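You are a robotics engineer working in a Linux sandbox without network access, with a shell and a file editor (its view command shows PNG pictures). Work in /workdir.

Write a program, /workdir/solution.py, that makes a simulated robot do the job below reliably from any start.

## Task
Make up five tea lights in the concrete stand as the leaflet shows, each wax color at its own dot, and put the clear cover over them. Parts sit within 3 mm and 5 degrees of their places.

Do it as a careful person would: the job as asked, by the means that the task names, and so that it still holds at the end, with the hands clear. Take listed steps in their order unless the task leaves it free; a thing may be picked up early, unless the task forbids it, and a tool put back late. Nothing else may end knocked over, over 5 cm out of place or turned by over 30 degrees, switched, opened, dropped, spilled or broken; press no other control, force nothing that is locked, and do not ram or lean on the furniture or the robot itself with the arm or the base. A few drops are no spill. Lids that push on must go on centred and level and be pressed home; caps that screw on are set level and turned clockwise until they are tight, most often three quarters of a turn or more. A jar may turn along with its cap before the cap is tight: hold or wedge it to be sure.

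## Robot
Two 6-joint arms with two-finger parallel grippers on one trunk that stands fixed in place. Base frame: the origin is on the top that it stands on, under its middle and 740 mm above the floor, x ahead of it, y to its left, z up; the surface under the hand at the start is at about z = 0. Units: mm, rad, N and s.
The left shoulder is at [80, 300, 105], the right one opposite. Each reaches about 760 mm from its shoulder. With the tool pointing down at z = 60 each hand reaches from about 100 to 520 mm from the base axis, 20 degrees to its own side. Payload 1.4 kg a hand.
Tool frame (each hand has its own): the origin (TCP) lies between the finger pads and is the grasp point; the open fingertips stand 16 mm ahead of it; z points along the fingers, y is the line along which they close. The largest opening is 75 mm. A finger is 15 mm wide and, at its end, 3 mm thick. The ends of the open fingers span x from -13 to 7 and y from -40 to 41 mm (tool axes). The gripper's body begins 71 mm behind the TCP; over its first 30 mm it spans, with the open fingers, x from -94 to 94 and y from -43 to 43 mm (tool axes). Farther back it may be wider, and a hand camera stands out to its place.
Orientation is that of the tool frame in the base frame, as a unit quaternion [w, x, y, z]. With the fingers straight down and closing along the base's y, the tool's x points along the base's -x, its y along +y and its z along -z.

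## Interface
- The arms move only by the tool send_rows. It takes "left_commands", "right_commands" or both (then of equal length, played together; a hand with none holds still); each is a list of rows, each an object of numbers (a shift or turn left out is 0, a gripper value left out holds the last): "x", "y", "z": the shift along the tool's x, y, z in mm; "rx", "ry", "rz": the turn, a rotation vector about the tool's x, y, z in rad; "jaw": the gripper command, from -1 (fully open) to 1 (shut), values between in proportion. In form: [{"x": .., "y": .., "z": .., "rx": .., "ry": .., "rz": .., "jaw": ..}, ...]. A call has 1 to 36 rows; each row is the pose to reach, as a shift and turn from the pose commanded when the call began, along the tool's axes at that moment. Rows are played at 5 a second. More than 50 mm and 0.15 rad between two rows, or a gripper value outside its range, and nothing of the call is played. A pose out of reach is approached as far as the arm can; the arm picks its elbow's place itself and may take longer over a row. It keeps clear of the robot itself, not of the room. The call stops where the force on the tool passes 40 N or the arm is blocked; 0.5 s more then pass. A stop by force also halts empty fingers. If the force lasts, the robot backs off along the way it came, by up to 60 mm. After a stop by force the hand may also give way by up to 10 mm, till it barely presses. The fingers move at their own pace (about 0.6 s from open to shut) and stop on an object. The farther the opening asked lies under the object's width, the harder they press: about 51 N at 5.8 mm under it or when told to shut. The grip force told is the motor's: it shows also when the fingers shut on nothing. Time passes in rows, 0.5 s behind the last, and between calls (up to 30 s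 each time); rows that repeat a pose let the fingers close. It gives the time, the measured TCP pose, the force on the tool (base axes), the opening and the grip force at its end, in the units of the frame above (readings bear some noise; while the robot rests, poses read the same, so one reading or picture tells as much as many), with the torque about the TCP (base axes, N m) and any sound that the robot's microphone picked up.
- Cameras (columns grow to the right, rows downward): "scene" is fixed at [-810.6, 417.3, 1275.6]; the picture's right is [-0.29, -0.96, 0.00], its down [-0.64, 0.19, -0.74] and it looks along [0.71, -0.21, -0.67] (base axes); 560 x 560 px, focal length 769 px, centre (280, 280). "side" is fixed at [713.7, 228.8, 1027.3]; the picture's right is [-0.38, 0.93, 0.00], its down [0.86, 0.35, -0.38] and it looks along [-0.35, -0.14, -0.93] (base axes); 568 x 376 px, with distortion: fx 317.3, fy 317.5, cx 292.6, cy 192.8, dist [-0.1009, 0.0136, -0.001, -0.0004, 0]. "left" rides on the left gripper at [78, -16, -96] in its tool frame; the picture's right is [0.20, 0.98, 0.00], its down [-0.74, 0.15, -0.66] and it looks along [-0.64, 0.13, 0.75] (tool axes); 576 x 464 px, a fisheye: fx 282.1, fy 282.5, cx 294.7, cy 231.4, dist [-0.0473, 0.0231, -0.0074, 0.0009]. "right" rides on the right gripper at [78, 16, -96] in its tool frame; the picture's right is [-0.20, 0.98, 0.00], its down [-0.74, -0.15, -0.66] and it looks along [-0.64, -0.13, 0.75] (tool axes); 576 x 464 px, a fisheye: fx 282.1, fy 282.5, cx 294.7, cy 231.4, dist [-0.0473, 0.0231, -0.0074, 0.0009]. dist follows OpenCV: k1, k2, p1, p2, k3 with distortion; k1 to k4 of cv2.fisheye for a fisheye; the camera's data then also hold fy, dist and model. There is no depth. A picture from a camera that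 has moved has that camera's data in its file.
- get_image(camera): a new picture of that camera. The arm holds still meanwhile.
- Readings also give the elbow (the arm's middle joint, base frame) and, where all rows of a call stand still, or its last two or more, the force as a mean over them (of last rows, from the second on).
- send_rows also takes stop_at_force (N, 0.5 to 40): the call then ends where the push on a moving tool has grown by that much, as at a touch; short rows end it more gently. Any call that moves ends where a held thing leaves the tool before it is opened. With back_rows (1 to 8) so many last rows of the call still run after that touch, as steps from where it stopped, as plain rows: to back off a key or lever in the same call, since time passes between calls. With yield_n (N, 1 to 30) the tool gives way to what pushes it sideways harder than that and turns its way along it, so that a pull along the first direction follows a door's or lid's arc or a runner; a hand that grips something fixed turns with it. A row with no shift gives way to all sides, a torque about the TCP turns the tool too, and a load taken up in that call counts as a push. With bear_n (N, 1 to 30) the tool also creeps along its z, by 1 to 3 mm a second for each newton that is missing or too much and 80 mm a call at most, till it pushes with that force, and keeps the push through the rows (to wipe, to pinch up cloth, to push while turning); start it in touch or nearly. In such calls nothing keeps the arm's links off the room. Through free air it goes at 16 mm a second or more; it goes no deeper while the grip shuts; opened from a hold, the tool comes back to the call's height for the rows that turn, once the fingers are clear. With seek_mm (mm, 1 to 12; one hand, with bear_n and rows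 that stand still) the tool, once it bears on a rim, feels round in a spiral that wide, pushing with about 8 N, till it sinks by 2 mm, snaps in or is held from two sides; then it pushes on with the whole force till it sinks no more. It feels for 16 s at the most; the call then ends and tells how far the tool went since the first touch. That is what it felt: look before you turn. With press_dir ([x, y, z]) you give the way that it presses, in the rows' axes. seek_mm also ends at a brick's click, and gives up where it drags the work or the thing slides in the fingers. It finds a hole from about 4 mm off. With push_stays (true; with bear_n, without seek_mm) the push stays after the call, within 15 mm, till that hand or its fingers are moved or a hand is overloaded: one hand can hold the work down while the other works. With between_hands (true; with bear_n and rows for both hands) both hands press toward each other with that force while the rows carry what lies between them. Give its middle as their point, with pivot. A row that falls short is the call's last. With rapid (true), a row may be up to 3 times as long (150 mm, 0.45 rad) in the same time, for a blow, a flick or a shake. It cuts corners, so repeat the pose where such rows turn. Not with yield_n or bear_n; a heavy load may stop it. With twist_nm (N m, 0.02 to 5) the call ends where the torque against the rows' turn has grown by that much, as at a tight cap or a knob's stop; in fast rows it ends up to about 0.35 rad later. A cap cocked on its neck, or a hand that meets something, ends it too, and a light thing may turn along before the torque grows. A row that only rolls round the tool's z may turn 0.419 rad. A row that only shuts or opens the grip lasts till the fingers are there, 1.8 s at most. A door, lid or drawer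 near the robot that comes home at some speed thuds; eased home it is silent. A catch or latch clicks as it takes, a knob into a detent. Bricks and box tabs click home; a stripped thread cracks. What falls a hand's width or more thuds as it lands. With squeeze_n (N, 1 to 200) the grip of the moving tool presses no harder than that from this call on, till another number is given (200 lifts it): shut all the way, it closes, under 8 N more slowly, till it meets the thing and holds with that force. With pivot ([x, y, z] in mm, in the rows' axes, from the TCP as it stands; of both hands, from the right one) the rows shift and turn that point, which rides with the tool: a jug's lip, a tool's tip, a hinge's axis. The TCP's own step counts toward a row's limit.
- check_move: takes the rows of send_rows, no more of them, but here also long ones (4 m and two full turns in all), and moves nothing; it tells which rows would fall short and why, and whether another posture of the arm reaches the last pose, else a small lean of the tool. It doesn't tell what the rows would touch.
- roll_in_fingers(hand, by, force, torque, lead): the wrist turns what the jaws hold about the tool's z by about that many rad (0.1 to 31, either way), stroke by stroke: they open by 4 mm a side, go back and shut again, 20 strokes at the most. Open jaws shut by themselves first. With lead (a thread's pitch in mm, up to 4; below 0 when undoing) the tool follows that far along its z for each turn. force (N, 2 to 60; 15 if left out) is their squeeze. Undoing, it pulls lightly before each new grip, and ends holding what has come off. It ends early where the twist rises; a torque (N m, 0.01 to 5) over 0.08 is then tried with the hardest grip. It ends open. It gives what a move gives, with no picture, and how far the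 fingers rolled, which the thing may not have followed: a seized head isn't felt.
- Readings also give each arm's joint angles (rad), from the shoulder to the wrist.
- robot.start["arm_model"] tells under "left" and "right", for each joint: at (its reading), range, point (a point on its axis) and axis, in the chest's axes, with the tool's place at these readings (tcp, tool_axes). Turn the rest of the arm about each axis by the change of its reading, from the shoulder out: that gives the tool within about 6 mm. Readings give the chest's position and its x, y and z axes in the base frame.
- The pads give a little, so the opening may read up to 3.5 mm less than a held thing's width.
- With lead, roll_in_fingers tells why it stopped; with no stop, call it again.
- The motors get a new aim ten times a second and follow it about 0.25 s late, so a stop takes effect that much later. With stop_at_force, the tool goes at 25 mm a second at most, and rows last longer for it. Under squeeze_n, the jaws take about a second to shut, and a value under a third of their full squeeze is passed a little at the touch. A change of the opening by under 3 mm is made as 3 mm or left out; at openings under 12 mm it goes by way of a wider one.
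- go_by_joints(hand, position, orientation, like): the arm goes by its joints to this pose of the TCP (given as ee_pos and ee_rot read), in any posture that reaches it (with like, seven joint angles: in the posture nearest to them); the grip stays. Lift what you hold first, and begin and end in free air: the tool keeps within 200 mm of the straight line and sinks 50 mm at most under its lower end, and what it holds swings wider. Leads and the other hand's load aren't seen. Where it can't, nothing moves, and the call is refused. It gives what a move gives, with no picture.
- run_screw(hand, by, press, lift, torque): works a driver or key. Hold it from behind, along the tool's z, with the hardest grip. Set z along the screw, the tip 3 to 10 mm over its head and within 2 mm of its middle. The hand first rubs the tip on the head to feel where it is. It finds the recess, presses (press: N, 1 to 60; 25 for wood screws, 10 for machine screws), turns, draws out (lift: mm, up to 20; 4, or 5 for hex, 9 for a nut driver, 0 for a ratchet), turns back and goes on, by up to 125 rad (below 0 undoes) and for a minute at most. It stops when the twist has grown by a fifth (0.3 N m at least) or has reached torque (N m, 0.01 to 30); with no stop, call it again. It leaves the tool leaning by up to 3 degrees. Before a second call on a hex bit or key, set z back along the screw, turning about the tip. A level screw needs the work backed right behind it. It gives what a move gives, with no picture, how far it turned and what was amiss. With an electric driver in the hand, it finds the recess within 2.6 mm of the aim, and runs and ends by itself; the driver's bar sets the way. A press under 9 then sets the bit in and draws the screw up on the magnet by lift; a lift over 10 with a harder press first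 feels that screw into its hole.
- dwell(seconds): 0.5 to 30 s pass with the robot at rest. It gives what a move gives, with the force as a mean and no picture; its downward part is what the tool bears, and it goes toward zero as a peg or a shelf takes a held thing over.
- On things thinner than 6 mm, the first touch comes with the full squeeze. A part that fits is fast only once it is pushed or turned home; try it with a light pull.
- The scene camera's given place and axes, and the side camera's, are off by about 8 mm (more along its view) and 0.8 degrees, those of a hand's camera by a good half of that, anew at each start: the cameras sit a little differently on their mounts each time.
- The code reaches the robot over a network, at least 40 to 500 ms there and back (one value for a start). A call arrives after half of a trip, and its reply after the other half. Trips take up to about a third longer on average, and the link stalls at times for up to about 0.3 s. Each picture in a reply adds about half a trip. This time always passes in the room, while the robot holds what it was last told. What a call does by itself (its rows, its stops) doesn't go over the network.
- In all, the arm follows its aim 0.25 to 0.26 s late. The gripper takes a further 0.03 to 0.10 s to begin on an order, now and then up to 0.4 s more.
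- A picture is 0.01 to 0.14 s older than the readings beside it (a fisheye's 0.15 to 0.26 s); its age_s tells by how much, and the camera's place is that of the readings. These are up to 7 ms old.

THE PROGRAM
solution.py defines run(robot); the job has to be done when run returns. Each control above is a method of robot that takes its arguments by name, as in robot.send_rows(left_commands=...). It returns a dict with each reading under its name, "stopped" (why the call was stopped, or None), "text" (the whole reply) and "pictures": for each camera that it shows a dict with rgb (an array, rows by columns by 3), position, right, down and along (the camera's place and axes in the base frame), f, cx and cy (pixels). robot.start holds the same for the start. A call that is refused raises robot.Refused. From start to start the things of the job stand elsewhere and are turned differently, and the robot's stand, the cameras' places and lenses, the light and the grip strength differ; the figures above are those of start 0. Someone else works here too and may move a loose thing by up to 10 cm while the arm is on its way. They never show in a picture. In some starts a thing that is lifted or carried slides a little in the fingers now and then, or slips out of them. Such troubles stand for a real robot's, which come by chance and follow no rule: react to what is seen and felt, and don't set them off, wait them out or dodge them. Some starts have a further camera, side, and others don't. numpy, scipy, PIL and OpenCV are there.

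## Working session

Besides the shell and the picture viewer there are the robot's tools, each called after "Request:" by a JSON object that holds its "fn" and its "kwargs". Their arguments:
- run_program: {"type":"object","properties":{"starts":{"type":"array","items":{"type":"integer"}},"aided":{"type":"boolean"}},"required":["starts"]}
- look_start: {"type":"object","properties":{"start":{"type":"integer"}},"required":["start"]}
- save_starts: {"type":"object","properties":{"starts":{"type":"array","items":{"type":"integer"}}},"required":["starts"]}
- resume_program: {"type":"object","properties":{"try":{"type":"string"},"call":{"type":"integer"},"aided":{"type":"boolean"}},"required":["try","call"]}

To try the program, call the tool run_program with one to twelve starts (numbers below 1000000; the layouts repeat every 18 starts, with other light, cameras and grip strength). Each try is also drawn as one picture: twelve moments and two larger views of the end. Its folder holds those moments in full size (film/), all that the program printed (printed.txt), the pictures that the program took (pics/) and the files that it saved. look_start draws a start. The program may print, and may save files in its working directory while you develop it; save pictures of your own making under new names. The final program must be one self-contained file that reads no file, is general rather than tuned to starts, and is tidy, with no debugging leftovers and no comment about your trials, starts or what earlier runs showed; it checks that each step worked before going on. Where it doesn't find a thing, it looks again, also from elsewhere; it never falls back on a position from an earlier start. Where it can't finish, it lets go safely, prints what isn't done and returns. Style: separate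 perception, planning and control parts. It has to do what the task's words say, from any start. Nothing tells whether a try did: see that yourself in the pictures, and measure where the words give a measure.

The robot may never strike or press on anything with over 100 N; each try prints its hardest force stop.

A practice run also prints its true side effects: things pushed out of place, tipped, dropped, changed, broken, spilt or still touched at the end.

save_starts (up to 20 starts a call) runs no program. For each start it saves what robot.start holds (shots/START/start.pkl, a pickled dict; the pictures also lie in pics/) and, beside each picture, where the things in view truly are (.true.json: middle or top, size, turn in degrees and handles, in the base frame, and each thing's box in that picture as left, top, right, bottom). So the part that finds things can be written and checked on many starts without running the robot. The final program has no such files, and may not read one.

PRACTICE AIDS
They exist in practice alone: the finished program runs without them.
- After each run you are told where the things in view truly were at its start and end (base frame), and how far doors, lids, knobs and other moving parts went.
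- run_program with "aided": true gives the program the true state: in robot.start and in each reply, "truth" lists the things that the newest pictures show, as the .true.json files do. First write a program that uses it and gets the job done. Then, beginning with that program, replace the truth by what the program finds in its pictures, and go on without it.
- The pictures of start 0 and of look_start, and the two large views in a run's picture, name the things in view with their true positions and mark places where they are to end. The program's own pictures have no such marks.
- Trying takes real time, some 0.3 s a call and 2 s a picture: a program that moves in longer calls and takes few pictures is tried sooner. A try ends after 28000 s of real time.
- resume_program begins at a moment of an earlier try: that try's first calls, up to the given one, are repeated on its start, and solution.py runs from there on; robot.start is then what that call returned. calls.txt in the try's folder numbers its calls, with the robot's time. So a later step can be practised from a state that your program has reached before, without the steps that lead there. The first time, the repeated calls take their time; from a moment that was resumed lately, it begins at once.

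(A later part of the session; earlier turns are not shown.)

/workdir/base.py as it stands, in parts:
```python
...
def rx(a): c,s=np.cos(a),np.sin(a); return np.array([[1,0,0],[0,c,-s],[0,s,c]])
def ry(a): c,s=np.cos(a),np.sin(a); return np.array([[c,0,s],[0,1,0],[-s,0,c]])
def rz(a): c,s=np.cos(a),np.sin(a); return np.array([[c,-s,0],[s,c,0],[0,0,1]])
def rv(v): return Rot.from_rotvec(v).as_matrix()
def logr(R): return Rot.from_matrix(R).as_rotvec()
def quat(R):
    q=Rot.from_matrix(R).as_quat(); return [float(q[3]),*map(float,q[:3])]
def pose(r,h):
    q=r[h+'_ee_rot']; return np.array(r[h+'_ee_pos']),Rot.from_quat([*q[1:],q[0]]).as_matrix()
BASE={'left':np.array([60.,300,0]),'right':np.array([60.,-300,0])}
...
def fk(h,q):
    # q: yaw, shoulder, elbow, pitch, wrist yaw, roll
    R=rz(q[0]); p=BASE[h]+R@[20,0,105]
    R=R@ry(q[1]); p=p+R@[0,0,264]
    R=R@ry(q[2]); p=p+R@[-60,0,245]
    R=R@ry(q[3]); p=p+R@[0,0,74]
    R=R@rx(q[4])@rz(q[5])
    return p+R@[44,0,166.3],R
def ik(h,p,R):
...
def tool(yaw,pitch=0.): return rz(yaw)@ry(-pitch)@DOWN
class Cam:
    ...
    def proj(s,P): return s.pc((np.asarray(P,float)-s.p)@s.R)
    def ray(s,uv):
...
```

```bash
cd /workdir; cat > ba0.py <<'E'
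from base import *
import pickle,sys,cv2,copy
from scipy.optimize import least_squares
np.set_printoptions(precision=1,suppress=True,linewidth=170)
HUE={'pink':173,'yellow':23,'green':52,'blue':105,'purple':135}
def blobs(rgb):
    hsv=cv2.cvtColor(cv2.GaussianBlur(rgb,(0,0),0.7),cv2.COLOR_RGB2HSV).astype(int); out={}
    for c,h in HUE.items():
        d=np.abs((hsv[...,0]-h+90)%180-90)
        m=((d<(6 if c=='yellow' else 12))&(hsv[...,1]>(120 if c=='yellow' else 70))&(hsv[...,2]>70)).astype(np.uint8)
        m=cv2.morphologyEx(m,cv2.MORPH_OPEN,np.ones((3,3),np.uint8))
        n,lab,st,ce=cv2.connectedComponentsWithStats(m)
        o=[]
        for i in range(1,n):
            if st[i,4]<40: continue
            cn=max(cv2.findContours((lab==i).astype(np.uint8),cv2.RETR_EXTERNAL,cv2.CHAIN_APPROX_NONE)[0],key=len)
            if len(cn)<8: continue
            e=cv2.fitEllipse(cn); fill=cv2.contourArea(cn)/(np.pi*e[1][0]*e[1][1]/4+1e-9)
            mm=cv2.moments(cn)
            if mm['m00']>0 and 0.97<fill<1.03: o.append((np.array([mm['m10'],mm['m01']])/mm['m00'],st[i,4]))
        out[c]=o
    return out
def landmarks(truth,pitch=48,zd=8):
    P=[]
    for t in truth:
        if 'wax' in t['name']: P.append((t['name'].split()[0],np.array(t['centre']),'w'))
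        if 'stand' in t['name']:
            a=np.radians(t['yaw']); u=np.array([np.cos(a),np.sin(a),0])
            for k,c in enumerate(HUE): P.append((c,np.array([*t['centre'][:2],zd])+u*(k-2)*pitch,'d'))
    return P
def solve(cam,rgb,P):
    B=blobs(rgb); c=copy.copy(cam); best=None
    cand=[]
    for i,(col,X,kind) in enumerate(P):
        d=X-cam.p; D=np.linalg.norm(d); d/=D
        for uv,a in B[col]:
            r=cam.ray(uv); ex=np.pi*((19 if kind=='w' else 11)*282/D)**2
            if r@d>np.cos(0.17) and 0.35<a/ex<1.8: cand.append((i,uv,r,d))
    for k in cand:
        dR=rv(np.cross(k[2],k[3])); ins={}
        for j in cand:
            e=np.linalg.norm(dR@j[2]-j[3])
            if e<0.05 and (j[0] not in ins or e<ins[j[0]][0]): ins[j[0]]=(e,j)
        if best is None or len(ins)>len(best): best=ins
    if not best or len(best)<4: return None
    X=np.array([P[i][1] for i in best]); U=np.array([best[i][1][1] for i in best])
    def res(x):
        c.p=cam.p+x[:3]; c.R=rv(x[3:])@cam.R
        return np.r_[(c.proj(X)-U).ravel(),x[:3]/30]
    o=least_squares(res,np.zeros(6),loss='soft_l1',x_scale=[1,1,1,.01,.01,.01]); r=res(o.x)
    return c,np.sqrt(np.mean(r**2)),list(best),U
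if __name__=='__main__':
  L=pickle.load(open(sys.argv[1],'rb')); P=landmarks(L[0]['r']['truth'])
  for k,e in enumerate(L):
    pic=e['im']['pictures']['left']; cam=Cam(pic); o=solve(cam,pic['rgb'],P)
    if o is None: continue
    c,rms,ids,U=o
    if sum(P[i][2]=='w' for i in ids)<1: continue
    p,R=pose(e['r'],'left'); dR=c.R@cam.R.T; pt=c.p+dR@(p-cam.p)
    print(k,len(ids),round(rms,2),'cam',c.p-cam.p,'rot',np.degrees(logr(dR)),'rot tool',R.T@np.degrees(logr(dR)),'tcp',pt-p,'q',np.degrees(ik('left',p,R)).round().astype(int))
E
python3 ba0.py runs/004_start2/log.pkl; python3 ba0.py runs/004_start9/log.pkl
```

```text
0 5 0.83 cam [-23.3  18.7  -8.4] rot [-3.  -6.4  2.8] rot tool [-6.7 -3.6 -1.2] tcp [-10.6  16.5   0.2] q [-13  18  90  68  13  71]
2 7 0.24 cam [-4.6  2.9  2.2] rot [ 1.  -0.7  0.7] rot tool [-1.1 -0.2 -0.8] tcp [-3.2  5.6  2.8] q [-2  5 92 86 -2 24]
3 8 0.21 cam [-6.7  2.4 -0.6] rot [ 1.2 -0.8  1.1] rot tool [-1.3 -0.7 -0.9] tcp [-5.7  5.9  0.8] q [-24  -3  95  83  -1 -19]
8 5 0.13 cam [-3.7  4.2  2.8] rot [ 0.8 -1.2  1. ] rot tool [-1.2 -0.1 -1.2] tcp [-0.8  6.6  3.4] q [-7  8 99 79 -7 44]
9 5 0.12 cam [-2.5 -4.1  3.4] rot [ 2.8 -0.2  0.9] rot tool [-2.6 -0.5 -1.4] tcp [-2.4  2.2  4.9] q [-12   5 107  77   3 -17]
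10 4 0.07 cam [-5.7 -2.6 -0.7] rot [ 0.6 -0.4  0.6] rot tool [-0.1 -0.7 -0.6] tcp [-6.2 -1.4  0.5] q [-10   4  93  79 -12 -69]
11 6 0.09 cam [-0.5  3.2  6.7] rot [1.4 0.9 0.4] rot tool [-0.6  1.6 -0.3] tcp [-1.2  5.6  3.9] q [  8  -2 105  66  13  47]
13 7 0.21 cam [-3.6  6.2  0.9] rot [ 0.9 -0.1  1.1] rot tool [-0.8  0.8 -0.9] tcp [-1.6  8.1 -0.4] q [ -5  -9 105  75  20  64]
14 7 0.3 cam [0.2 6.4 4.5] rot [ 1.1 -0.2  0.6] rot tool [-0.7  0.9 -0.6] tcp [1.4 8.7 3.4] q [-23   9  83  86   2  41]
16 4 0.13 cam [-9.3  4.5 -2.9] rot [ 0.4 -2.1  0.3] rot tool [ 0.4 -2.1 -0.2] tcp [-5.3  5.5 -1.3] q [ -5  19  95  84   8 -23]
27 9 0.34 cam [-1.8 -2.7  6.6] rot [2.5 0.3 1.1] rot tool [-2.3  1.2 -0.9] tcp [-1.9  2.9  5.6] q [-15   2  87  87   0   8]
28 6 0.15 cam [-5.5  4.9  0.9] rot [ 0.7 -0.2  1.2] rot tool [-0.9  0.4 -0.9] tcp [-4.   7.4  0.4] q [ -1 -13 115  67  12  45]
29 5 0.09 cam [-6.6 -3.3  1.7] rot [ 1.7 -0.1  0.8] rot tool [-1.6 -0.7 -0.7] tcp [-7.   0.3  3.2] q [  0  -9  99  85  -1 -19]
30 7 0.23 cam [-6.9  3.   0.5] rot [ 1.3 -0.4  1.8] rot tool [-1.9  0.5 -1.1] tcp [-5.   7.3  0. ] q [-20 -19 111  66   6  16]
31 6 0.11 cam [-9.1  3.  -4.2] rot [-0.1 -1.5  0.3] rot tool [ 1.4 -0.6  0.1] tcp [-6.4  2.9 -4.1] q [ 12  -1 113  79  13 -49]
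34 5 0.27 cam [ 3.9 -1.9 12.1] rot [ 2.8  1.6 -0. ] rot tool [-2.4  2.1 -0.2] tcp [ 1.   3.2 10.4] q [ -3   7 103  74  -1   9]
35 5 0.35 cam [-9.3  4.5 -2.2] rot [-0.1 -2.   2. ] rot tool [-1.5 -0.9 -2.2] tcp [-3.8  5.8 -0.6] q [ -7   2 109  73  -7  60]
38 6 0.16 cam [-3.4 -0.7  8.4] rot [2.7 0.3 1.4] rot tool [-1.8  2.2 -1.1] tcp [-2.4  5.1  5.4] q [-11  12  90  71   5  38]
39 6 0.17 cam [-5.  -0.4 10. ] rot [2.3 0.7 1.5] rot tool [-1.5  2.2 -1.1] tcp [-4.4  4.8  6.6] q [ 5  9 91 70 13 49]
42 6 0.14 cam [-3.5 -4.6  7.4] rot [2.8 0.3 1. ] rot tool [-2.4  1.6 -0.8] tcp [-3.6  1.2  5.9] q [-8  7 90 78  2 19]
0 7 0.3 cam [-4.7  0.8  6.8] rot [ 0.4 -0.1  1.5] rot tool [-0.5  0.4 -1.4] tcp [-2.   2.1  6.1] q [-12  25  79  71  14  71]
2 7 0.17 cam [ 1.  -2.5  5.1] rot [ 1.  -0.3  1.5] rot tool [-1.2 -0.3 -1.4] tcp [1.  1.4 5.8] q [-20   4  88  83  -2 -19]
3 4 0.17 cam [-0.2  3.9  4.7] rot [-0.7 -1.1  1. ] rot tool [ 1.1 -0.7 -1. ] tcp [0.7 3.9 5.4] q [ -6  38  59  83  -1 -30]
5 5 0.16 cam [ 1.9 -6.9  7.3] rot [ 1.1 -0.3  1.6] rot tool [-0.6  0.7 -1.7] tcp [ 3.4 -3.4  6.9] q [-6 16 89 81 -7 45]
6 4 0.07 cam [ 5.  -1.4  3.4] rot [ 1.3 -0.5  1.2] rot tool [-1.  -0.7 -1.4] tcp [5.4 2.3 4.5] q [-10  13  99  79   3 -17]
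8 6 0.32 cam [-0.8 -0.7  3.7] rot [-0.4  0.4  1.1] rot tool [ 0.2 -0.  -1.2] tcp [-0.2  0.4  3.5] q [ 8  6 97 66 13 47]
10 8 0.27 cam [-2.9 -0.3  5.9] rot [0.5 0.6 1.2] rot tool [-0.1  0.6 -1.3] tcp [-1.5  1.3  4.6] q [-4 -2 98 75 20 63]
14 6 0.33 cam [-10.4   5.8   5. ] rot [-1.5 -1.9  1.6] rot tool [-1.9 -1.9 -1.1] tcp [-5.5  5.3  8.9] q [-12  41  53  78  15  64]
16 6 0.07 cam [-3.2  3.9  1.1] rot [-1.  -0.6  1.1] rot tool [ 0.7 -0.5 -1.3] tcp [-2.9  4.6  1.8] q [ 7  0 88 77  0  3]
20 8 0.32 cam [-0.8 -2.3  7.3] rot [0.5 0.7 1.5] rot tool [-0.3  0.8 -1.5] tcp [0.  0.5 5.7] q [  0  -5 108  66  12  46]
21 5 0.08 cam [ 3.8 -0.   7. ] rot [0.5 0.4 0.9] rot tool [-0.7  0.2 -0.9] tcp [2.4 2.  6.8] q [  1  -2  92  85  -1 -19]
22 8 0.28 cam [-1.3 -1.6  6.5] rot [0.7 0.5 1.7] rot tool [-0.9  0.8 -1.5] tcp [-0.4  2.2  5.2] q [-17 -11 106  64   6  16]
23 6 0.13 cam [2.  9.  1.2] rot [-0.2 -0.3  0.5] rot tool [ 0.5  0.1 -0.4] tcp [2.1 8.6 1.1] q [ 11   6 106  79  14 -51]
24 5 0.07 cam [ 0.9 -0.6  4.5] rot [ 0.5 -0.5  1.4] rot tool [-0.4 -0.6 -1.3] tcp [0.2 1.8 5.5] q [ -7  18  84  72  -3 -35]
25 8 0.26 cam [-4.5  2.   4.9] rot [ 0.5 -0.2  1.5] rot tool [-0.7  0.4 -1.4] tcp [-1.9  4.   4.2] q [-19  -2  86  86  12  50]
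27 7 0.37 cam [ 0.7 -5.   5. ] rot [ 0.6 -0.2  1.4] rot tool [-0.2  0.4 -1.4] tcp [ 2.4 -3.   4.6] q [ -6  10 101  73  -7  61]
28 6 0.08 cam [-1.6  1.9  4.7] rot [-0.4 -0.5  1. ] rot tool [ 0.2 -0.4 -1.1] tcp [-1.5  3.   5.3] q [ -4  14  75  80  -2 -12]
29 7 0.28 cam [-5.6  1.9  2.8] rot [-0.5 -0.9  1.6] rot tool [-0.6 -1.  -1.5] tcp [-2.7  3.3  4.6] q [-9 20 79 74  5 38]
30 7 0.28 cam [-2.1 -2.2  6.5] rot [0.2 0.7 1.6] rot tool [-0.1  0.6 -1.6] tcp [-1.2  0.4  5.3] q [ 5 17 81 71 13 49]
33 7 0.26 cam [-2.5 -3.6  5.1] rot [ 0.7 -0.5  1.4] rot tool [-1.  -0.2 -1.3] tcp [-1.1 -0.4  5.6] q [-7 15 80 80  2 20]
35 6 0.05 cam [-0.8  0.2  4.6] rot [ 0.4 -0.6  1.3] rot tool [-0.4 -0.6 -1.2] tcp [-0.5  2.7  5.6] q [-12  17  77  82  -1 -15]
36 6 0.08 cam [-2.1 -0.1  6. ] rot [0.1 0.  1.1] rot tool [-0.4  0.  -1.1] tcp [-1.9  2.1  5.9] q [-5 11 71 83  3 10]
37 6 0.25 cam [-3.2 -2.4  5.8] rot [ 0.5 -0.6  1.5] rot tool [-0.6  0.3 -1.5] tcp [-0.4 -0.7  5.6] q [-14  12  95  74  -2  63]
38 7 0.25 cam [-2.7  0.1  3.4] rot [ 0.  -0.2  1.3] rot tool [-0.5 -0.1 -1.2] tcp [-0.9  1.7  3.6] q [-12   2  95  75   9  44]
39 6 0.08 cam [ 0.4 -2.1  7.3] rot [0.9 0.3 1.3] rot tool [-1.2  0.4 -1. ] tcp [-0.2  1.3  6.8] q [-16  -4  94  72  -3 -10]
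40 8 0.44 cam [-2.1 -4.2  7.6] rot [ 0.9 -0.   1.4] rot tool [-0.7  0.7 -1.3] tcp [-0.7 -1.2  6.7] q [-12  18  82  74   4  37]
41 5 0.05 cam [1.5 2.4 4. ] rot [-0.3 -0.3  0.9] rot tool [ 0.4 -0.1 -1. ] tcp [1.1 3.  4.1] q [  6  12  91  75  -1 -23]
42 5 0.34 cam [ 12.7 -11.5   7.8] rot [4.3 1.6 1.2] rot tool [-3.7 -1.4 -2.7] tcp [ 8.6 -2.2 10.3] q [  5  19  92  87  12 -31]
43 5 0.05 cam [1.8 0.9 3.3] rot [-0.2 -0.1  1. ] rot tool [ 0.2 -0.1 -1. ] tcp [2.  2.1 3.4] q [ 4 12 87 77  1 15]
```

```bash
cd /workdir; python3 - <<'E'
import pickle,cv2,numpy as np
L=pickle.load(open('runs/004_start2/log.pkl','rb'))
def crop(k,x,y,w,h,f): 
    a=L[k]['im']['pictures']['left']['rgb'][y:y+h,x:x+w,::-1]
    return cv2.resize(a,None,fx=f,fy=f,interpolation=cv2.INTER_CUBIC)
M=np.vstack([np.hstack([crop(0,240,60,200,130,4),crop(7,190,0,200,130,4)]),np.hstack([crop(4,190,90,200,130,4),crop(9,270,70,200,130,4)])])
cv2.imwrite('tmp/a.png',M)
E
```

```text
(no output)
```

View /workdir/tmp/a.png

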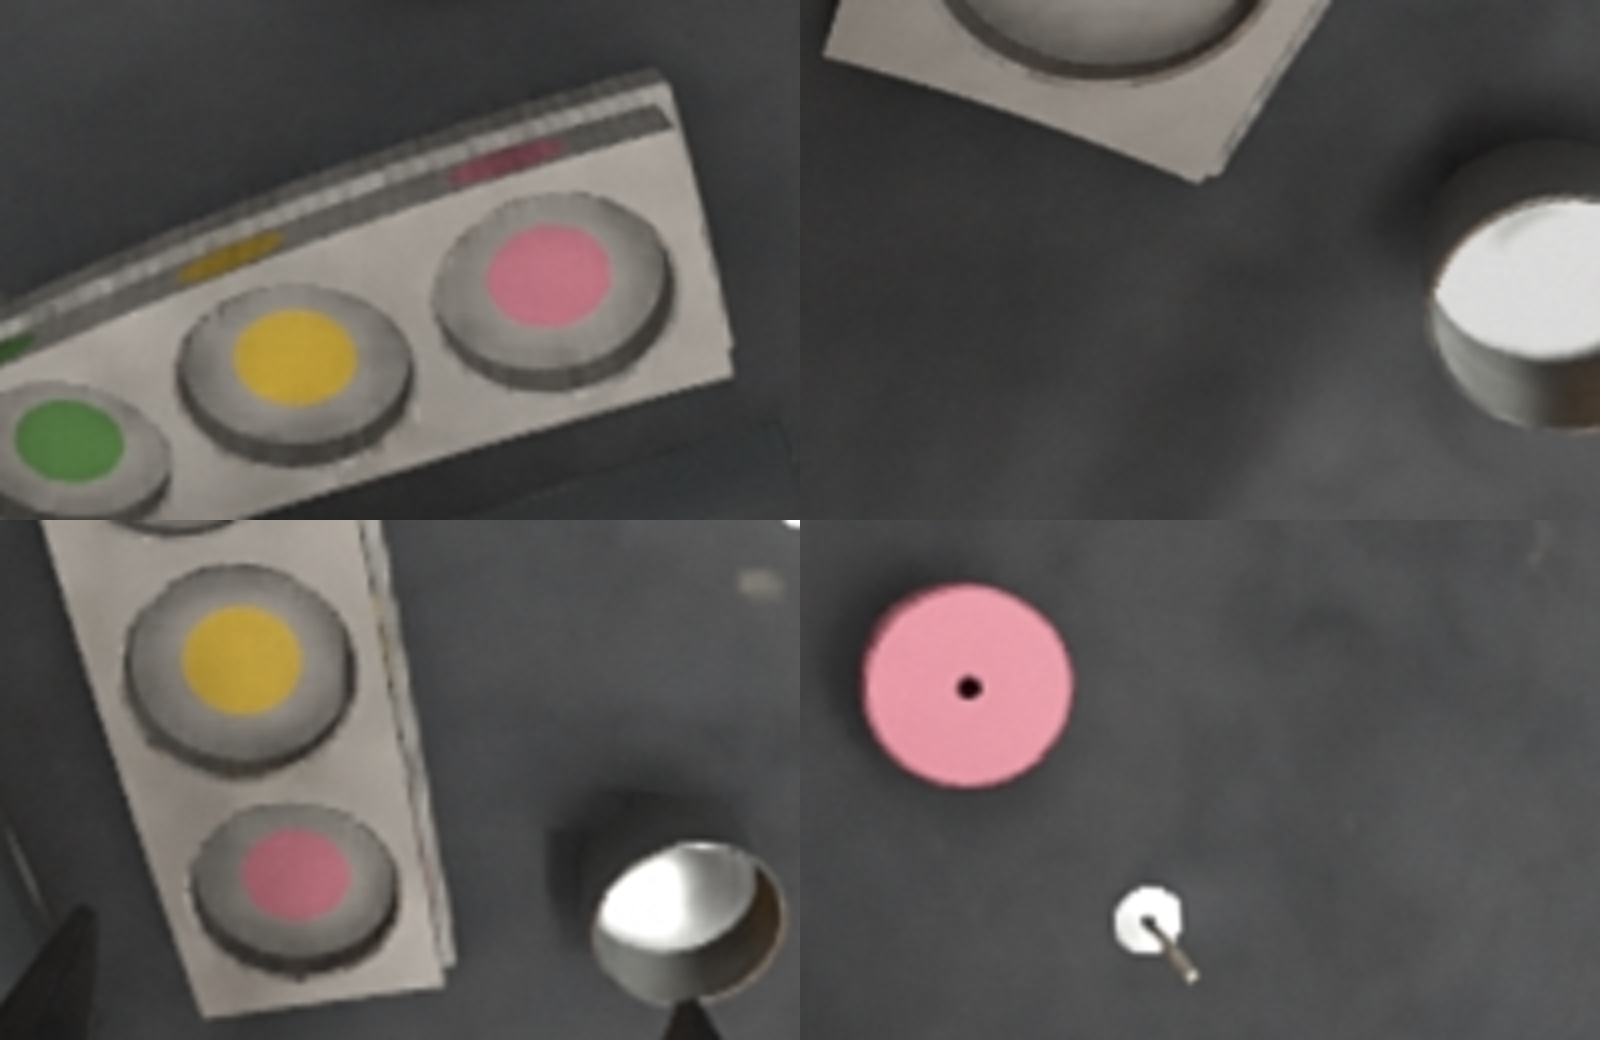

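```bash
cd /workdir; cat > ba1.py <<'E'
from ba0 import *
from scipy.ndimage import map_coordinates, gaussian_filter1d
from scipy.sparse import lil_matrix
def gripmask(L):
    S=np.array([e['im']['pictures']['left']['rgb'].mean(2) for e in L])
    m=(np.percentile(S,85,axis=0)<62).astype(np.uint8)
    m=cv2.morphologyEx(m,cv2.MORPH_CLOSE,np.ones((9,9),np.uint8))
    return cv2.dilate(m,np.ones((9,9),np.uint8))>0
def edges(img,mask,cam,P,N,half=3.5):
    uv=cam.proj(P); T=np.cross(N,[0,0,1.]); t=cam.proj(P+T*.1)-uv; n=np.stack([t[:,1],-t[:,0]],1); n/=np.linalg.norm(n,axis=1,keepdims=True)
    s=np.arange(-half-1,half+1.01,.25); S=uv[:,None]+s[None,:,None]*n[:,None]
    ok=(S[...,0].min(1)>1)&(S[...,1].min(1)>1)&(S[...,0].max(1)<574)&(S[...,1].max(1)<462)
    ok&=~mask[np.clip(S[...,1],0,463).astype(int),np.clip(S[...,0],0,575).astype(int)].any(1)
    V=cv2.remap(img,S[...,0].astype(np.float32),S[...,1].astype(np.float32),cv2.INTER_CUBIC)
    G=np.linalg.norm(gaussian_filter1d(V,2.5,axis=1,order=1),axis=2)[:,4:-4]*4; s=s[4:-4]
    k=G.argmax(1); ok&=(k>0)&(k<len(s)-1)&(G.max(1)>6); k=np.clip(k,1,len(s)-2); i=np.arange(len(k))
    a,b,c=G[i,k-1],G[i,k],G[i,k+1]; d=s[k]+.25*.5*(a-c)/(a-2*b+c-1e-9)
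    return (uv+d[:,None]*n)[ok]
def ring(c,r,n=40):
    a=np.arange(n)*2*np.pi/n; N=np.stack([np.cos(a),np.sin(a),0*a],1); return c+r*N,N
def main(path):
  L=pickle.load(open(path,'rb')); truth=L[0]['r']['truth']; P=landmarks(truth); mask=gripmask(L)
  st=[t for t in truth if 'stand' in t['name']][0]; wax=[t for t in truth if 'wax' in t['name']]
  V=[]
  for k,e in enumerate(L):
    pic=e['im']['pictures']['left']; cam=Cam(pic); o=solve(cam,pic['rgb'],P)
    if o is None or sum(P[i][2]=='w' for i in o[2])<1 or sum(P[i][2]=='d' for i in o[2])<2: continue
    V.append(dict(k=k,cam0=cam,cam=o[0],img=pic['rgb'].astype(np.float32),e=e))
  # g: pitch, zd, rd, rp, hl, hw, rw, rh, f scale, dcx, dcy, rwb ; stand x,y,yaw ; wax xy
  g=np.r_[48,10,11,21.5,123.5,26.5,18,2.3,1,0,0,18,st['centre'][:2],np.radians(st['yaw']),np.ravel([w['centre'][:2] for w in wax])]; g0=g.copy()
  def curves(g):
    R=rz(g[14]); c=np.r_[g[12:14],0]; C=[]
    for k in range(5):
        C.append(('c',c+R@[(k-2)*g[0],0,g[1]],g[2],'dot')); C.append(('c',c+R@[(k-2)*g[0],0,18],g[3],'pocket'))
    for sg in(-1,1):
        C.append(('l',c+R@[0,sg*g[5],18],R@[0,sg,0],120,'side')); C.append(('l',c+R@[sg*g[4],0,18],R@[sg,0,0],23,'end'))
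    for i in range(len(wax)):
        w=g[15+2*i:17+2*i]; C+=[('c',np.r_[w,20],g[6],'waxtop'),('c',np.r_[w,20],g[7],'hole'),('c',np.r_[w,0],g[11],'waxbot')]
    return C
  def mk(v,x,g):
    c=copy.copy(v['cam0']); c.p=c.p+x[:3]; c.R=rv(x[3:])@c.R; c.f=c.f*g[8]; c.c=c.c+g[9:11]; return c
  X=np.array([np.r_[v['cam'].p-v['cam0'].p,logr(v['cam'].R@v['cam0'].R.T)] for v in V])
  for it,half in enumerate((4,2.5,1.5,1.5)):
    C=curves(g)
    for v,x in zip(V,X):
        cam=mk(v,x,g); v['obs']=[]
        for j,cu in enumerate(C):
            if np.linalg.norm(cu[1]-cam.p)>420: continue
            if cu[0]=='c':
                Q,N=ring(cu[1],cu[2],12 if cu[3]=='hole' else 32); view=(cam.p-Q); f=(view*N).sum(1)/view[:,2]
                keep={'dot':f<0.7,'pocket':f<-0.15,'waxtop':f<-0.1,'hole':f<9,'waxbot':f>0.25}[cu[3]]
                if cu[3]=='hole' and np.linalg.norm(cu[1]-cam.p)>260: continue
            else:
                t=np.cross(cu[2],[0,0,1.]); Q=cu[1]+np.linspace(-cu[3],cu[3],int(cu[3]/3)+3)[:,None]*t; N=np.tile(cu[2],(len(Q),1)); view=cam.p-Q; f=(view*N).sum(1)/view[:,2]; keep=(f<-0.4)|(f>0.3)
            if keep.sum()<2: continue
            uv=edges(v['img'],mask,cam,Q[keep],N[keep],half)
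            if len(uv)>2: v['obs'].append((j,uv))
    def resv(v,x,g,C):
        cam=mk(v,x,g); out=[]
        D=cam.ray(np.concatenate([u for _,u in v['obs']])); i=0
        for j,uv in v['obs']:
            cu=C[j]; d=D[i:i+len(uv)]; i+=len(uv); t=(cu[1][2]-cam.p[2])/d[:,2]; H=cam.p+d*t[:,None]-cu[1]
            if cu[0]=='c': r=np.linalg.norm(H,axis=1); e=r-cu[2]; N=H/r[:,None]
            else: e=H@cu[2]; N=np.tile(cu[2],(len(d),1))
            m=np.cross(np.cross(N,[0,0,1.]),d); m/=np.linalg.norm(m,axis=1,keepdims=True)
            out.append(e*np.abs((m*N).sum(1))*282/t)
        return np.concatenate(out)
    def res(z):
        g=z[:len(g0)]; C=curves(g)
        return np.concatenate([resv(v,z[len(g0)+6*i:len(g0)+6*i+6],g,C) for i,v in enumerate(V)]+[(g[12:]-g0[12:])*np.r_[1,1,57,np.ones(len(g0)-15)]])
    ns=[sum(len(u) for _,u in v['obs']) for v in V]; J=lil_matrix((sum(ns)+len(g0)-12,len(g0)+6*len(V)),dtype=int); J[:,:len(g0)]=1; a=0
    for i,n in enumerate(ns): J[a:a+n,len(g0)+6*i:len(g0)+6*i+6]=1; a+=n
    z=np.r_[g,X.ravel()]
    from scipy.optimize._numdiff import approx_derivative, group_columns
    J=J.tocsr(); grp=group_columns(J)
    for _ in range(5):
        r=res(z); A=approx_derivative(res,z,sparsity=(J,grp),method='2-point',f0=r).toarray(); w=1/(1+(r/0.4)**2); w[-(len(g0)-12):]=1
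        z=z-np.linalg.solve(A.T@(A*w[:,None])+1e-6*np.eye(len(z)),A.T@(r*w))
    g=z[:len(g0)]; X=z[len(g0):].reshape(-1,6); r=res(z)
    print(len(r),'mad',np.median(np.abs(r)).round(3),dict(zip('pitch zd rd rp hl hw rw rh fs cx cy rwb'.split(),g[:12].round(3).tolist())),g[12:]-g0[12:])
  pickle.dump([dict(k=v['k'],x=x,cam0=v['cam0'],r={k:w for k,w in v['e']['r'].items() if k!='truth'},p=v['e']['p'],R=v['e']['R']) for v,x in zip(V,X)],open(path.replace('log','poses'),'wb'))
main(sys.argv[1])
E
export OMP_NUM_THREADS=1; (python3 ba1.py runs/004_start2/log.pkl > tmp/o1 2>&1 &  python3 ba1.py runs/004_start9/log.pkl > tmp/o2 2>&1; wait); cat tmp/o1 tmp/o2
```

```text
5846 mad 0.135 {'pitch': 48.097, 'zd': 10.136, 'rd': 10.797, 'rp': 20.368, 'hl': 123.486, 'hw': 26.424, 'rw': 17.452, 'rh': 1.978, 'fs': 1.005, 'cx': 2.011, 'cy': 0.571, 'rwb': 16.953} [ 0.6 -0.2  0.  -0.6  0.4 -0.2  0.1 -0.1 -0.3  0.2 -0.   0.   0. ]
6125 mad 0.126 {'pitch': 48.019, 'zd': 10.184, 'rd': 10.783, 'rp': 20.199, 'hl': 123.36, 'hw': 26.448, 'rw': 17.424, 'rh': 1.941, 'fs': 1.003, 'cx': 2.182, 'cy': 0.291, 'rwb': 16.817} [ 0.4 -0.2  0.  -0.5  0.4 -0.1  0.4  0.  -0.4  0.1 -0.1  0.   0. ]
6163 mad 0.125 {'pitch': 47.997, 'zd': 10.191, 'rd': 10.779, 'rp': 20.186, 'hl': 123.303, 'hw': 26.445, 'rw': 17.418, 'rh': 1.94, 'fs': 1.004, 'cx': 2.38, 'cy': 0.315, 'rwb': 16.777} [ 0.3 -0.2  0.  -0.5  0.4  0.   0.4  0.  -0.5  0.1 -0.   0.   0. ]
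6172 mad 0.125 {'pitch': 47.988, 'zd': 10.195, 'rd': 10.778, 'rp': 20.185, 'hl': 123.28, 'hw': 26.446, 'rw': 17.415, 'rh': 1.939, 'fs': 1.004, 'cx': 2.396, 'cy': 0.256, 'rwb': 16.766} [ 0.3 -0.2  0.  -0.5  0.4  0.   0.4  0.  -0.5  0.1 -0.   0.   0. ]
8089 mad 0.131 {'pitch': 48.192, 'zd': 10.127, 'rd': 10.867, 'rp': 20.471, 'hl': 123.637, 'hw': 26.298, 'rw': 17.417, 'rh': 2.106, 'fs': 1.005, 'cx': 1.459, 'cy': 0.537, 'rwb': 17.019} [ 0.5  0.2  0.  -0.2  0.2  0.   0.  -0.1 -0.2  0.   0.  -0.3 -0.2]
8588 mad 0.124 {'pitch': 48.155, 'zd': 10.186, 'rd': 10.866, 'rp': 20.384, 'hl': 123.604, 'hw': 26.359, 'rw': 17.389, 'rh': 2.053, 'fs': 1.002, 'cx': 1.662, 'cy': 0.448, 'rwb': 16.975} [ 0.6  0.2  0.  -0.3  0.1  0.   0.   0.  -0.1  0.   0.  -0.3 -0.2]
8620 mad 0.124 {'pitch': 48.165, 'zd': 10.188, 'rd': 10.869, 'rp': 20.388, 'hl': 123.638, 'hw': 26.375, 'rw': 17.389, 'rh': 2.053, 'fs': 1.002, 'cx': 1.668, 'cy': 0.381, 'rwb': 16.974} [ 0.6  0.2  0.  -0.3 -0.   0.   0.   0.1 -0.   0.   0.  -0.3 -0.1]
8621 mad 0.124 {'pitch': 48.17, 'zd': 10.189, 'rd': 10.871, 'rp': 20.391, 'hl': 123.655, 'hw': 26.38, 'rw': 17.392, 'rh': 2.053, 'fs': 1.002, 'cx': 1.666, 'cy': 0.359, 'rwb': 16.976} [ 0.6  0.2  0.  -0.3 -0.1  0.   0.   0.   0.   0.   0.  -0.3 -0.1]
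```

```bash
cd /workdir; cat > rect.py <<'E'
from base import *
import pickle,cv2,copy
rows=[]
for run,ks in (('004_start9',None),):
  L=pickle.load(open(f'runs/{run}/log.pkl','rb')); Ps=pickle.load(open(f'runs/{run}/poses.pkl','rb'))
  st=[t for t in L[0]['r']['truth'] if 'stand' in t['name']][0]; c=np.array([*st['centre'][:2],0])+[.6,.2,0]; R=rz(np.radians(st['yaw']))
  Ps.sort(key=lambda v:np.linalg.norm(v['cam0'].p-c))
  for v in Ps[:4]:
    cam=copy.copy(v['cam0']); cam.p=cam.p+v['x'][:3]; cam.R=rv(v['x'][3:])@cam.R; cam.f=cam.f*1.002; cam.c=cam.c+[1.66,.36]
    print(v['k'],(cam.p-c)@R)
    xs,ys=np.meshgrid(np.arange(-135,135,1/6),np.arange(-36,36,1/6)); P=c+np.stack([xs,ys,0*xs+18],-1)@R.T
    uv=cam.proj(P).astype(np.float32); im=cv2.remap(L[v['k']]['im']['pictures']['left']['rgb'][:,:,::-1].copy(),uv[...,0],uv[...,1],cv2.INTER_CUBIC)
    for k in range(5):
        for a in np.arange(0,6.28,.2): cv2.circle(im,(int((135+48*(k-2)+21.5*np.cos(a))*6),int((36+21.5*np.sin(a))*6)),1,(0,0,255),-1)
    rows.append(im)
cv2.imwrite('tmp/a.png',np.vstack(rows[:3]))
E
python3 rect.py
```

```text
3 [ 17.14719441 -30.07944165 207.89568158]
14 [-108.18620866  -61.07971739  178.86758273]
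0 [ -86.52961501 -114.34350458  178.64221147]
24 [ 66.58996076 -69.50640396 215.19281937]
```

View /workdir/tmp/a.png

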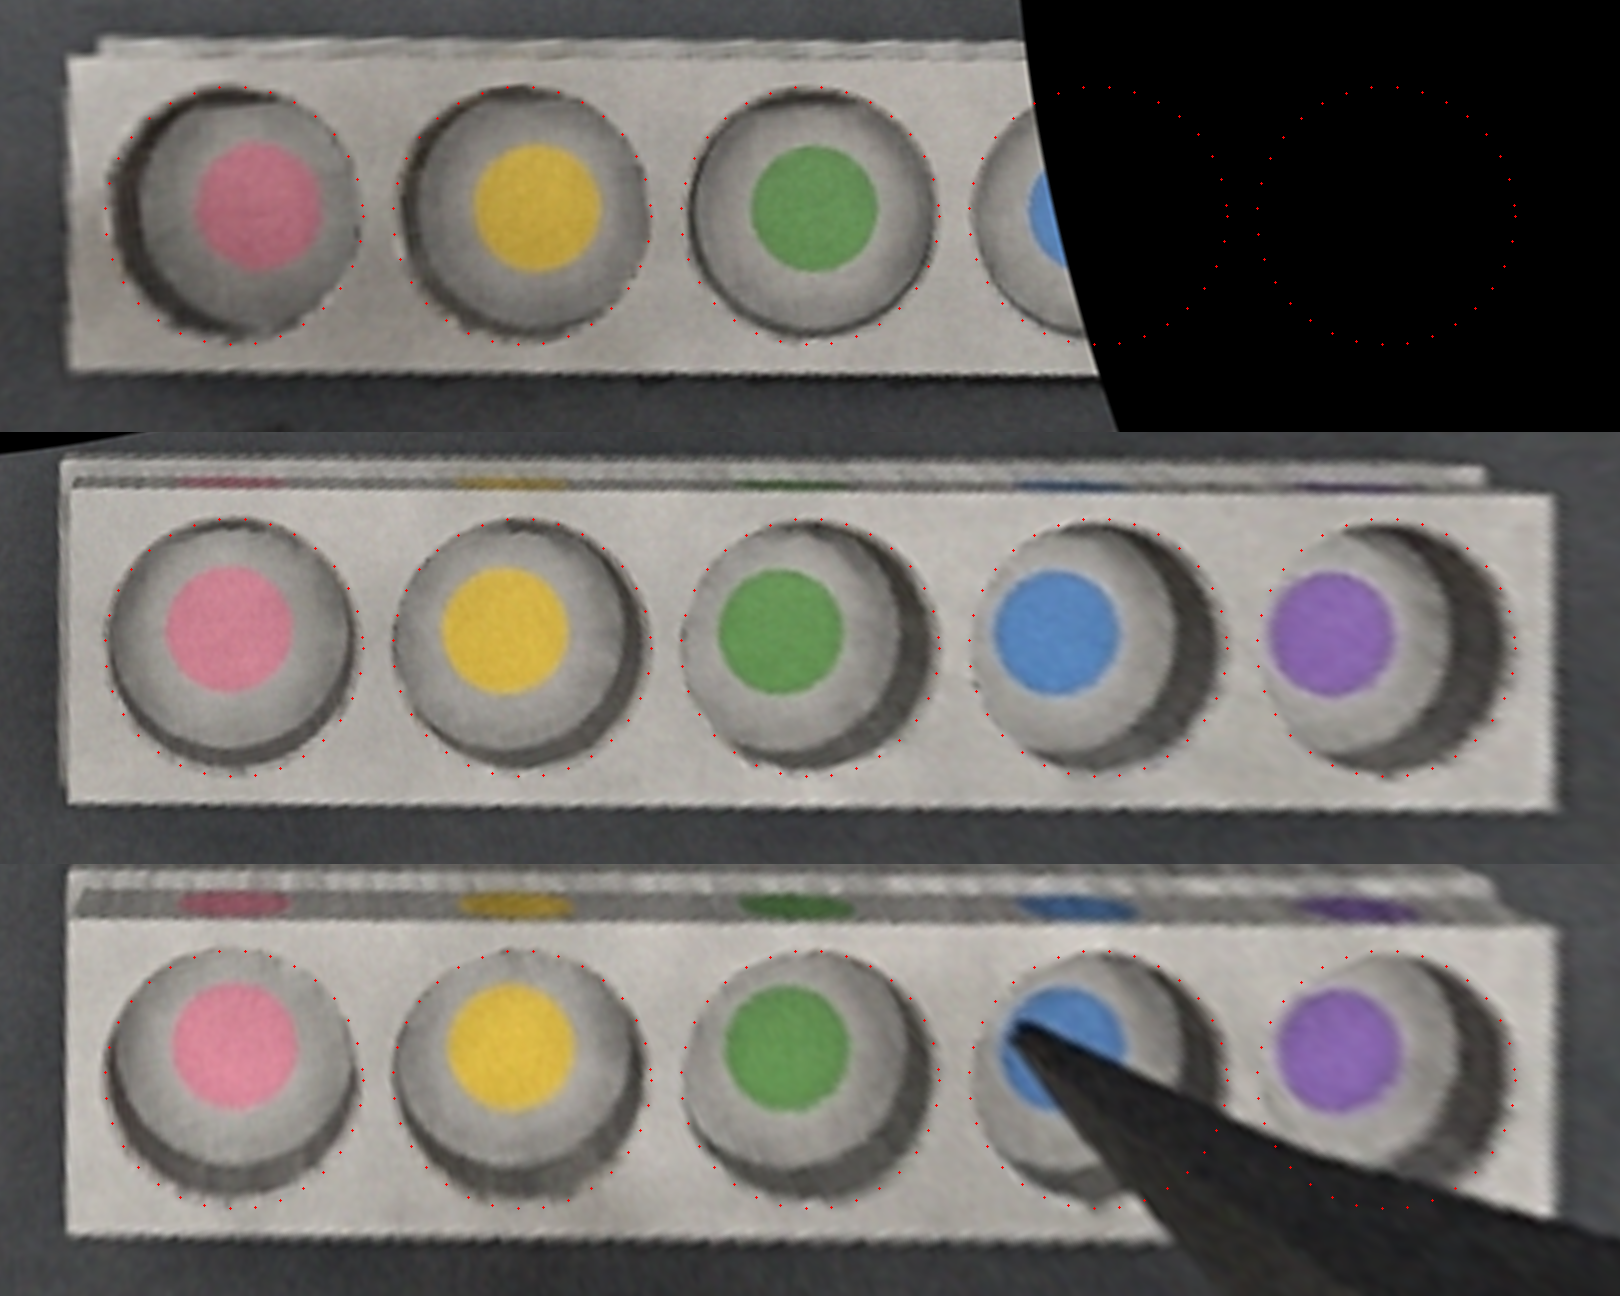

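```bash
cd /workdir; cat > calib0.py <<'E'
from base import *
import pickle,sys
from scipy.optimize import least_squares
np.set_printoptions(precision=2,suppress=True,linewidth=170)
def frames(h,q):
    R=rz(q[0]); p0=BASE[h].copy(); F=[(p0,np.array([0,0,1.]))]; p=BASE[h]+R@[20,0,105]; F.append((p,R[:,1]))
    R=R@ry(q[1]); p=p+R@[0,0,264]; F.append((p,R[:,1]))
    R=R@ry(q[2]); p=p+R@[-60,0,245]; F.append((p,R[:,1]))
    R=R@ry(q[3]); p=p+R@[0,0,74]; F.append((p,R[:,0]))
    R=R@rx(q[4])@rz(q[5]); F.append((p,R[:,2]))
    return F,p+R@[44,0,166.3],R
def grav(h,q):
    F,t,R=frames(h,q); M=[(1.5,(F[1][0]+F[2][0])/2,1),(1.0,(F[2][0]+F[3][0])/2,2),(.47,F[3][0],3),(.4,F[4][0],4),(.6,F[5][0]+R@[0,0,70],5)]
    return np.array([sum(m*np.cross(c-F[j][0],[0,0,-9.81e-3])@F[j][1] for m,c,l in M if l>=j) for j in range(6)])
for run in sys.argv[1:]:
  Ps=pickle.load(open(f'runs/{run}/poses.pkl','rb')); h='left'
  D=[]
  for v in Ps:
    p,R=pose(v['r'],h); c=v['cam0']; q=ik(h,p,R)
    if q is None: continue
    D.append((q,R.T@(c.p-p),R.T@c.R,c.p+v['x'][:3],rv(v['x'][3:])@c.R,grav(h,q),q-ik(h,v['p'],v['R'])))
  for mode in range(4):
    def res(x):
        o=[]
        for q,t,Rc,pt,Rt,g,dq in D:
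            qq=q+np.radians(x[:6]+(x[12:18]*g if mode>0 else 0)+(x[18:24]*np.tanh(dq/.002) if mode==2 else 0)+(x[18:24]*(q-q.mean()*0-np.mean([d[0] for d in D],0)) if mode==3 else 0))
            p,R=fk(h,qq); pc=p+R@(t+x[6:9]); Rm=R@rv(np.radians(x[9:12]))@Rc
            dR=Rt@Rm.T; ctr=np.array([400,180,10.])
            o.append(np.r_[pt+dR@(ctr-pc)-ctr,np.degrees(logr(dR))*3])
        return np.r_[np.ravel(o),x[:6]/2,x[6:9]/4,x[9:12]/.5,x[12:]/2]
    o=least_squares(res,np.zeros(24),loss='soft_l1'); r=res(o.x)[:6*len(D)].reshape(-1,6)/[1,1,1,3,3,3]
    print(run,mode,len(D),'rms',np.sqrt((r**2).mean(0)),'off',o.x[:6],'mount',o.x[6:12],'sag',o.x[12:18],'x',o.x[18:])
    if mode==1: print(r[:14])
E
python3 calib0.py 004_start2 004_start9
```

```text
004_start2 0 20 rms [1.35 1.16 0.47 0.72 0.87 0.19] off [ 0.12 -0.51  0.82 -0.54 -0.68 -0.93] mount [ 6.89  2.28 -5.94 -0.74 -0.31 -0.14] sag [0. 0. 0. 0. 0. 0.] x [0. 0. 0. 0. 0. 0.]
004_start2 1 20 rms [0.54 1.06 0.43 0.72 0.83 0.18] off [ 0.21 -0.76  0.1  -0.02 -0.58 -0.82] mount [ 6.57  2.33 -3.14 -0.88 -0.29 -0.13] sag [0.   0.04 0.03 1.4  0.58 0.  ] x [0. 0. 0. 0. 0. 0.]
[[-0.66  0.45 -1.19 -3.09 -3.68  0.04]
 [ 0.13 -1.15  0.34 -0.2  -0.03 -0.12]
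 [ 0.24  1.21 -0.03  0.23 -0.05 -0.03]
 [ 0.87  0.17  0.13  0.05 -0.11  0.28]
 [ 0.83  1.65 -0.43  0.34  0.03  0.01]
 [ 0.1  -1.91  0.04  0.16  0.23 -0.33]
 [-0.04 -1.36  0.23 -0.15  0.18 -0.1 ]
 [-0.65  0.29 -0.87  0.18  0.1   0.01]
 [-0.13  1.18  0.33  0.14 -0.2   0.05]
 [ 0.03  0.71 -0.26  0.05  0.2  -0.16]
 [ 0.03  1.3   0.21  0.02 -0.1  -0.01]
 [-0.1  -0.71 -0.41  0.03  0.09 -0.04]
 [-0.19 -1.26  0.5  -0.37 -0.07 -0.28]
 [ 1.73  1.42  0.27  0.06 -0.33  0.18]]
004_start2 2 20 rms [0.45 0.7  0.38 0.74 0.83 0.12] off [ 0.25 -0.77  0.31 -0.07 -0.57 -0.78] mount [ 6.36  2.07 -3.48 -0.89 -0.31 -0.12] sag [ 0.    0.04 -0.    1.35  1.39 -0.  ] x [ 0.18  0.02 -0.01 -0.02 -0.    0.09]
004_start2 3 20 rms [0.43 0.78 0.39 0.72 0.84 0.14] off [ 0.24 -0.41 -0.18 -0.31 -0.63 -0.81] mount [ 6.27  2.19 -4.31 -0.82 -0.3  -0.13] sag [-0.   -0.03  0.15  1.38  0.07  0.  ] x [-0.68  0.67  0.08  0.47 -0.33 -0.16]
004_start9 0 29 rms [1.03 1.01 0.49 0.26 0.25 0.17] off [-0.1  -0.01 -0.02  0.15 -0.81 -1.62] mount [-2.27  0.46 -9.7  -0.32  0.14 -0.09] sag [0. 0. 0. 0. 0. 0.] x [0. 0. 0. 0. 0. 0.]
004_start9 1 29 rms [0.54 0.96 0.46 0.26 0.18 0.17] off [-0.08 -0.2  -1.4   0.38 -0.76 -1.59] mount [-2.61  0.51 -7.92 -0.37  0.15 -0.1 ] sag [0.   0.01 0.23 0.78 0.63 0.  ] x [0. 0. 0. 0. 0. 0.]
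[[-0.33  0.96 -0.34  0.23  0.2   0.13]
 [-0.27  1.51 -0.09  0.64 -0.05 -0.1 ]
 [ 0.66 -0.35  0.28  0.71  0.55 -0.17]
 [ 1.73 -0.25 -0.39 -0.17 -0.41  0.38]
 [ 0.81  1.96 -0.12  0.3  -0.05  0.06]
 [-0.05 -1.7   0.88 -0.26  0.02 -0.14]
 [-0.84 -0.62 -0.48 -0.01  0.04 -0.1 ]
 [ 0.58  0.32 -0.09  0.18  0.15  0.04]
 [ 0.39 -1.13  0.47 -0.23 -0.2  -0.11]
 [ 0.03  0.05 -0.36  0.   -0.06  0.05]
 [-0.84 -0.89  0.53 -0.09 -0.04 -0.23]
 [ 1.1   1.53 -0.35  0.3  -0.22  0.07]
 [-0.28 -0.39  0.49 -0.25 -0.01 -0.31]
 [ 0.02 -0.16  0.34  0.29  0.28 -0.11]]
004_start9 2 29 rms [0.48 0.72 0.49 0.25 0.17 0.11] off [-0.08 -0.27 -1.17  0.33 -0.74 -1.58] mount [-2.84  0.43 -8.16 -0.4   0.14 -0.09] sag [-0.    0.02  0.2   0.81  0.9   0.  ] x [0.15 0.03 0.03 0.04 0.03 0.07]
004_start9 3 29 rms [0.49 0.69 0.46 0.26 0.18 0.15] off [-0.05 -0.14 -1.61  0.2  -0.78 -1.58] mount [-2.87  0.4  -8.66 -0.35  0.14 -0.09] sag [-0.    0.    0.31  0.85  0.14  0.  ] x [-0.63  0.19  0.09  0.31 -0.32 -0.12]
```

```bash
cd /workdir
cat base.py > solution.py; cat >> solution.py <<'E'
import pickle
def run(robot):
    log=[]; rng=np.random.default_rng(0); h='left'; S={}
    def gbj(p,R):
        S['p'],S['R']=np.array(p,float),R
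        r=robot.go_by_joints(hand=h,position=list(map(float,p)),orientation=quat(R)); log.append(('gbj',S['p'],R,r)); return r
    def rows(tag,L,jaw=None,**k):
        cs=[]
        for p,R in L:
            d=S['R'].T@(p-S['p']); w=logr(S['R'].T@R); c=dict(zip(('x','y','z','rx','ry','rz'),map(float,np.r_[d,w])))
            if jaw is not None: c['jaw']=jaw
            cs.append(c)
        r=robot.send_rows(left_commands=cs,**k); S['p'],S['R']=L[-1]; log.append((tag,S['p'],S['R'],r)); return r
    R0=tool(-0.3,0.1); p0=np.array([390,190,90.]); gbj(p0,R0); q0=ik(h,p0,R0)
    for k in range(40):
        rows('step',[fk(h,q0+rng.uniform(-1,1,6)*0.012)])
    q=q0.copy()
    for k in range(30):
        q=q+(0.0015 if (k//10)%2==0 else -0.0015)
        rows('ramp',[fk(h,q)])
    for k in range(15):
        q=q0+rng.uniform(-1,1,6)*0.012
        rows('dither',[fk(h,q+a) for a in (0.008,-0.006,0.004,-0.003,0.002,0)])
    for k in range(10):
        rows('hold',[fk(h,q)]*3)
    pics=[]
    for p,R in (([420,230,60],tool(-0.8,0)),([400,215,60],tool(-0.85,0)),([430,170,70],tool(-2.2,0)),([380,160,70],tool(0.8,0))):
        if ik(h,np.array(p,float),R) is None: continue
        gbj([S['p'][0],S['p'][1],110],S['R']);gbj([p[0],p[1],110],R); rows('down',[(np.array(p,float),R)])
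        for jaw in (-1,-.5,0,.5,1,-1):
            r=rows('jaw',[(S['p'],S['R'])]*2,jaw=jaw); pics.append((r,robot.get_image(camera=h)))
    pickle.dump((log,pics),open('log.pkl','wb'))
E
sed -i 's/rows(.down.,\[(np.array(p,float),R)\])/rows("down",[(np.array([p[0],p[1],85.]),R),(np.array(p,float),R)])/' solution.py
```

```text
(no output)
```

Request:
{"fn": "run_program", "kwargs": {"starts": [2]}}

```text
start 2: the program ran to its end; ended at 148 s after 156 calls; force stops 0; side effects: none; picture: runs/005_start2/film.png
truly, at the start (base frame, mm): concrete tea light stand middle [389.0, 176.0, 9.0], turned -136.0 degrees; tea light cup middle [640.0, 392.0, 11.0], turned -82.0 degrees; tea light cup middle [339.0, 343.0, 11.0], turned 24.0 degrees; tea light cup middle [686.0, 288.0, 11.0], turned -132.0 degrees; tea light cup middle [416.0, 311.0, 11.0], turned -20.0 degrees; tea light cup middle [440.0, 501.0, 11.0], turned -42.0 degrees; tea light wick middle [336.0, 274.0, 16.0], turned 134.0 degrees; tea light wick middle [605.0, 196.0, 16.0], turned 3.0 degrees; tea light wick middle [281.0, 172.0, 16.0], turned 179.0 degrees; tea light wick middle [252.0, 298.0, 16.0], turned 3.0 degrees; tea light wick middle [184.0, 9.0, 16.0], turned -173.0 degrees; pink wax blank middle [217.0, 245.0, 10.0], turned 141.0 degrees; yellow wax blank middle [198.0, 86.0, 10.0], turned -162.0 degrees; green wax blank middle [295.0, -76.0, 10.0], turned 136.0 degrees; blue wax blank middle [250.0, -31.0, 10.0], turned 153.0 degrees; purple wax blank middle [168.0, -116.0, 10.0], turned 40.0 degrees
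truly, at the end (base frame, mm): concrete tea light stand middle [389.0, 176.0, 9.0], turned -136.0 degrees; tea light cup middle [640.0, 392.0, 11.0], turned -82.0 degrees; tea light cup middle [339.0, 343.0, 11.0], turned 24.0 degrees; tea light cup middle [686.0, 288.0, 11.0], turned -132.0 degrees; tea light cup middle [416.0, 311.0, 11.0], turned -20.0 degrees; tea light cup middle [440.0, 501.0, 11.0], turned -42.0 degrees; tea light wick middle [336.0, 274.0, 16.0], turned 134.0 degrees; tea light wick middle [605.0, 196.0, 16.0], turned 3.0 degrees; tea light wick middle [281.0, 172.0, 16.0], turned 179.0 degrees; tea light wick middle [252.0, 298.0, 16.0], turned 3.0 degrees; tea light wick middle [184.0, 9.0, 16.0], turned -173.0 degrees; pink wax blank middle [217.0, 245.0, 10.0], turned 141.0 degrees; yellow wax blank middle [198.0, 86.0, 10.0], turned -162.0 degrees; green wax blank middle [295.0, -76.0, 10.0], turned 136.0 degrees; blue wax blank middle [250.0, -31.0, 10.0], turned 153.0 degrees; purple wax blank middle [168.0, -116.0, 10.0], turned 40.0 degrees
```

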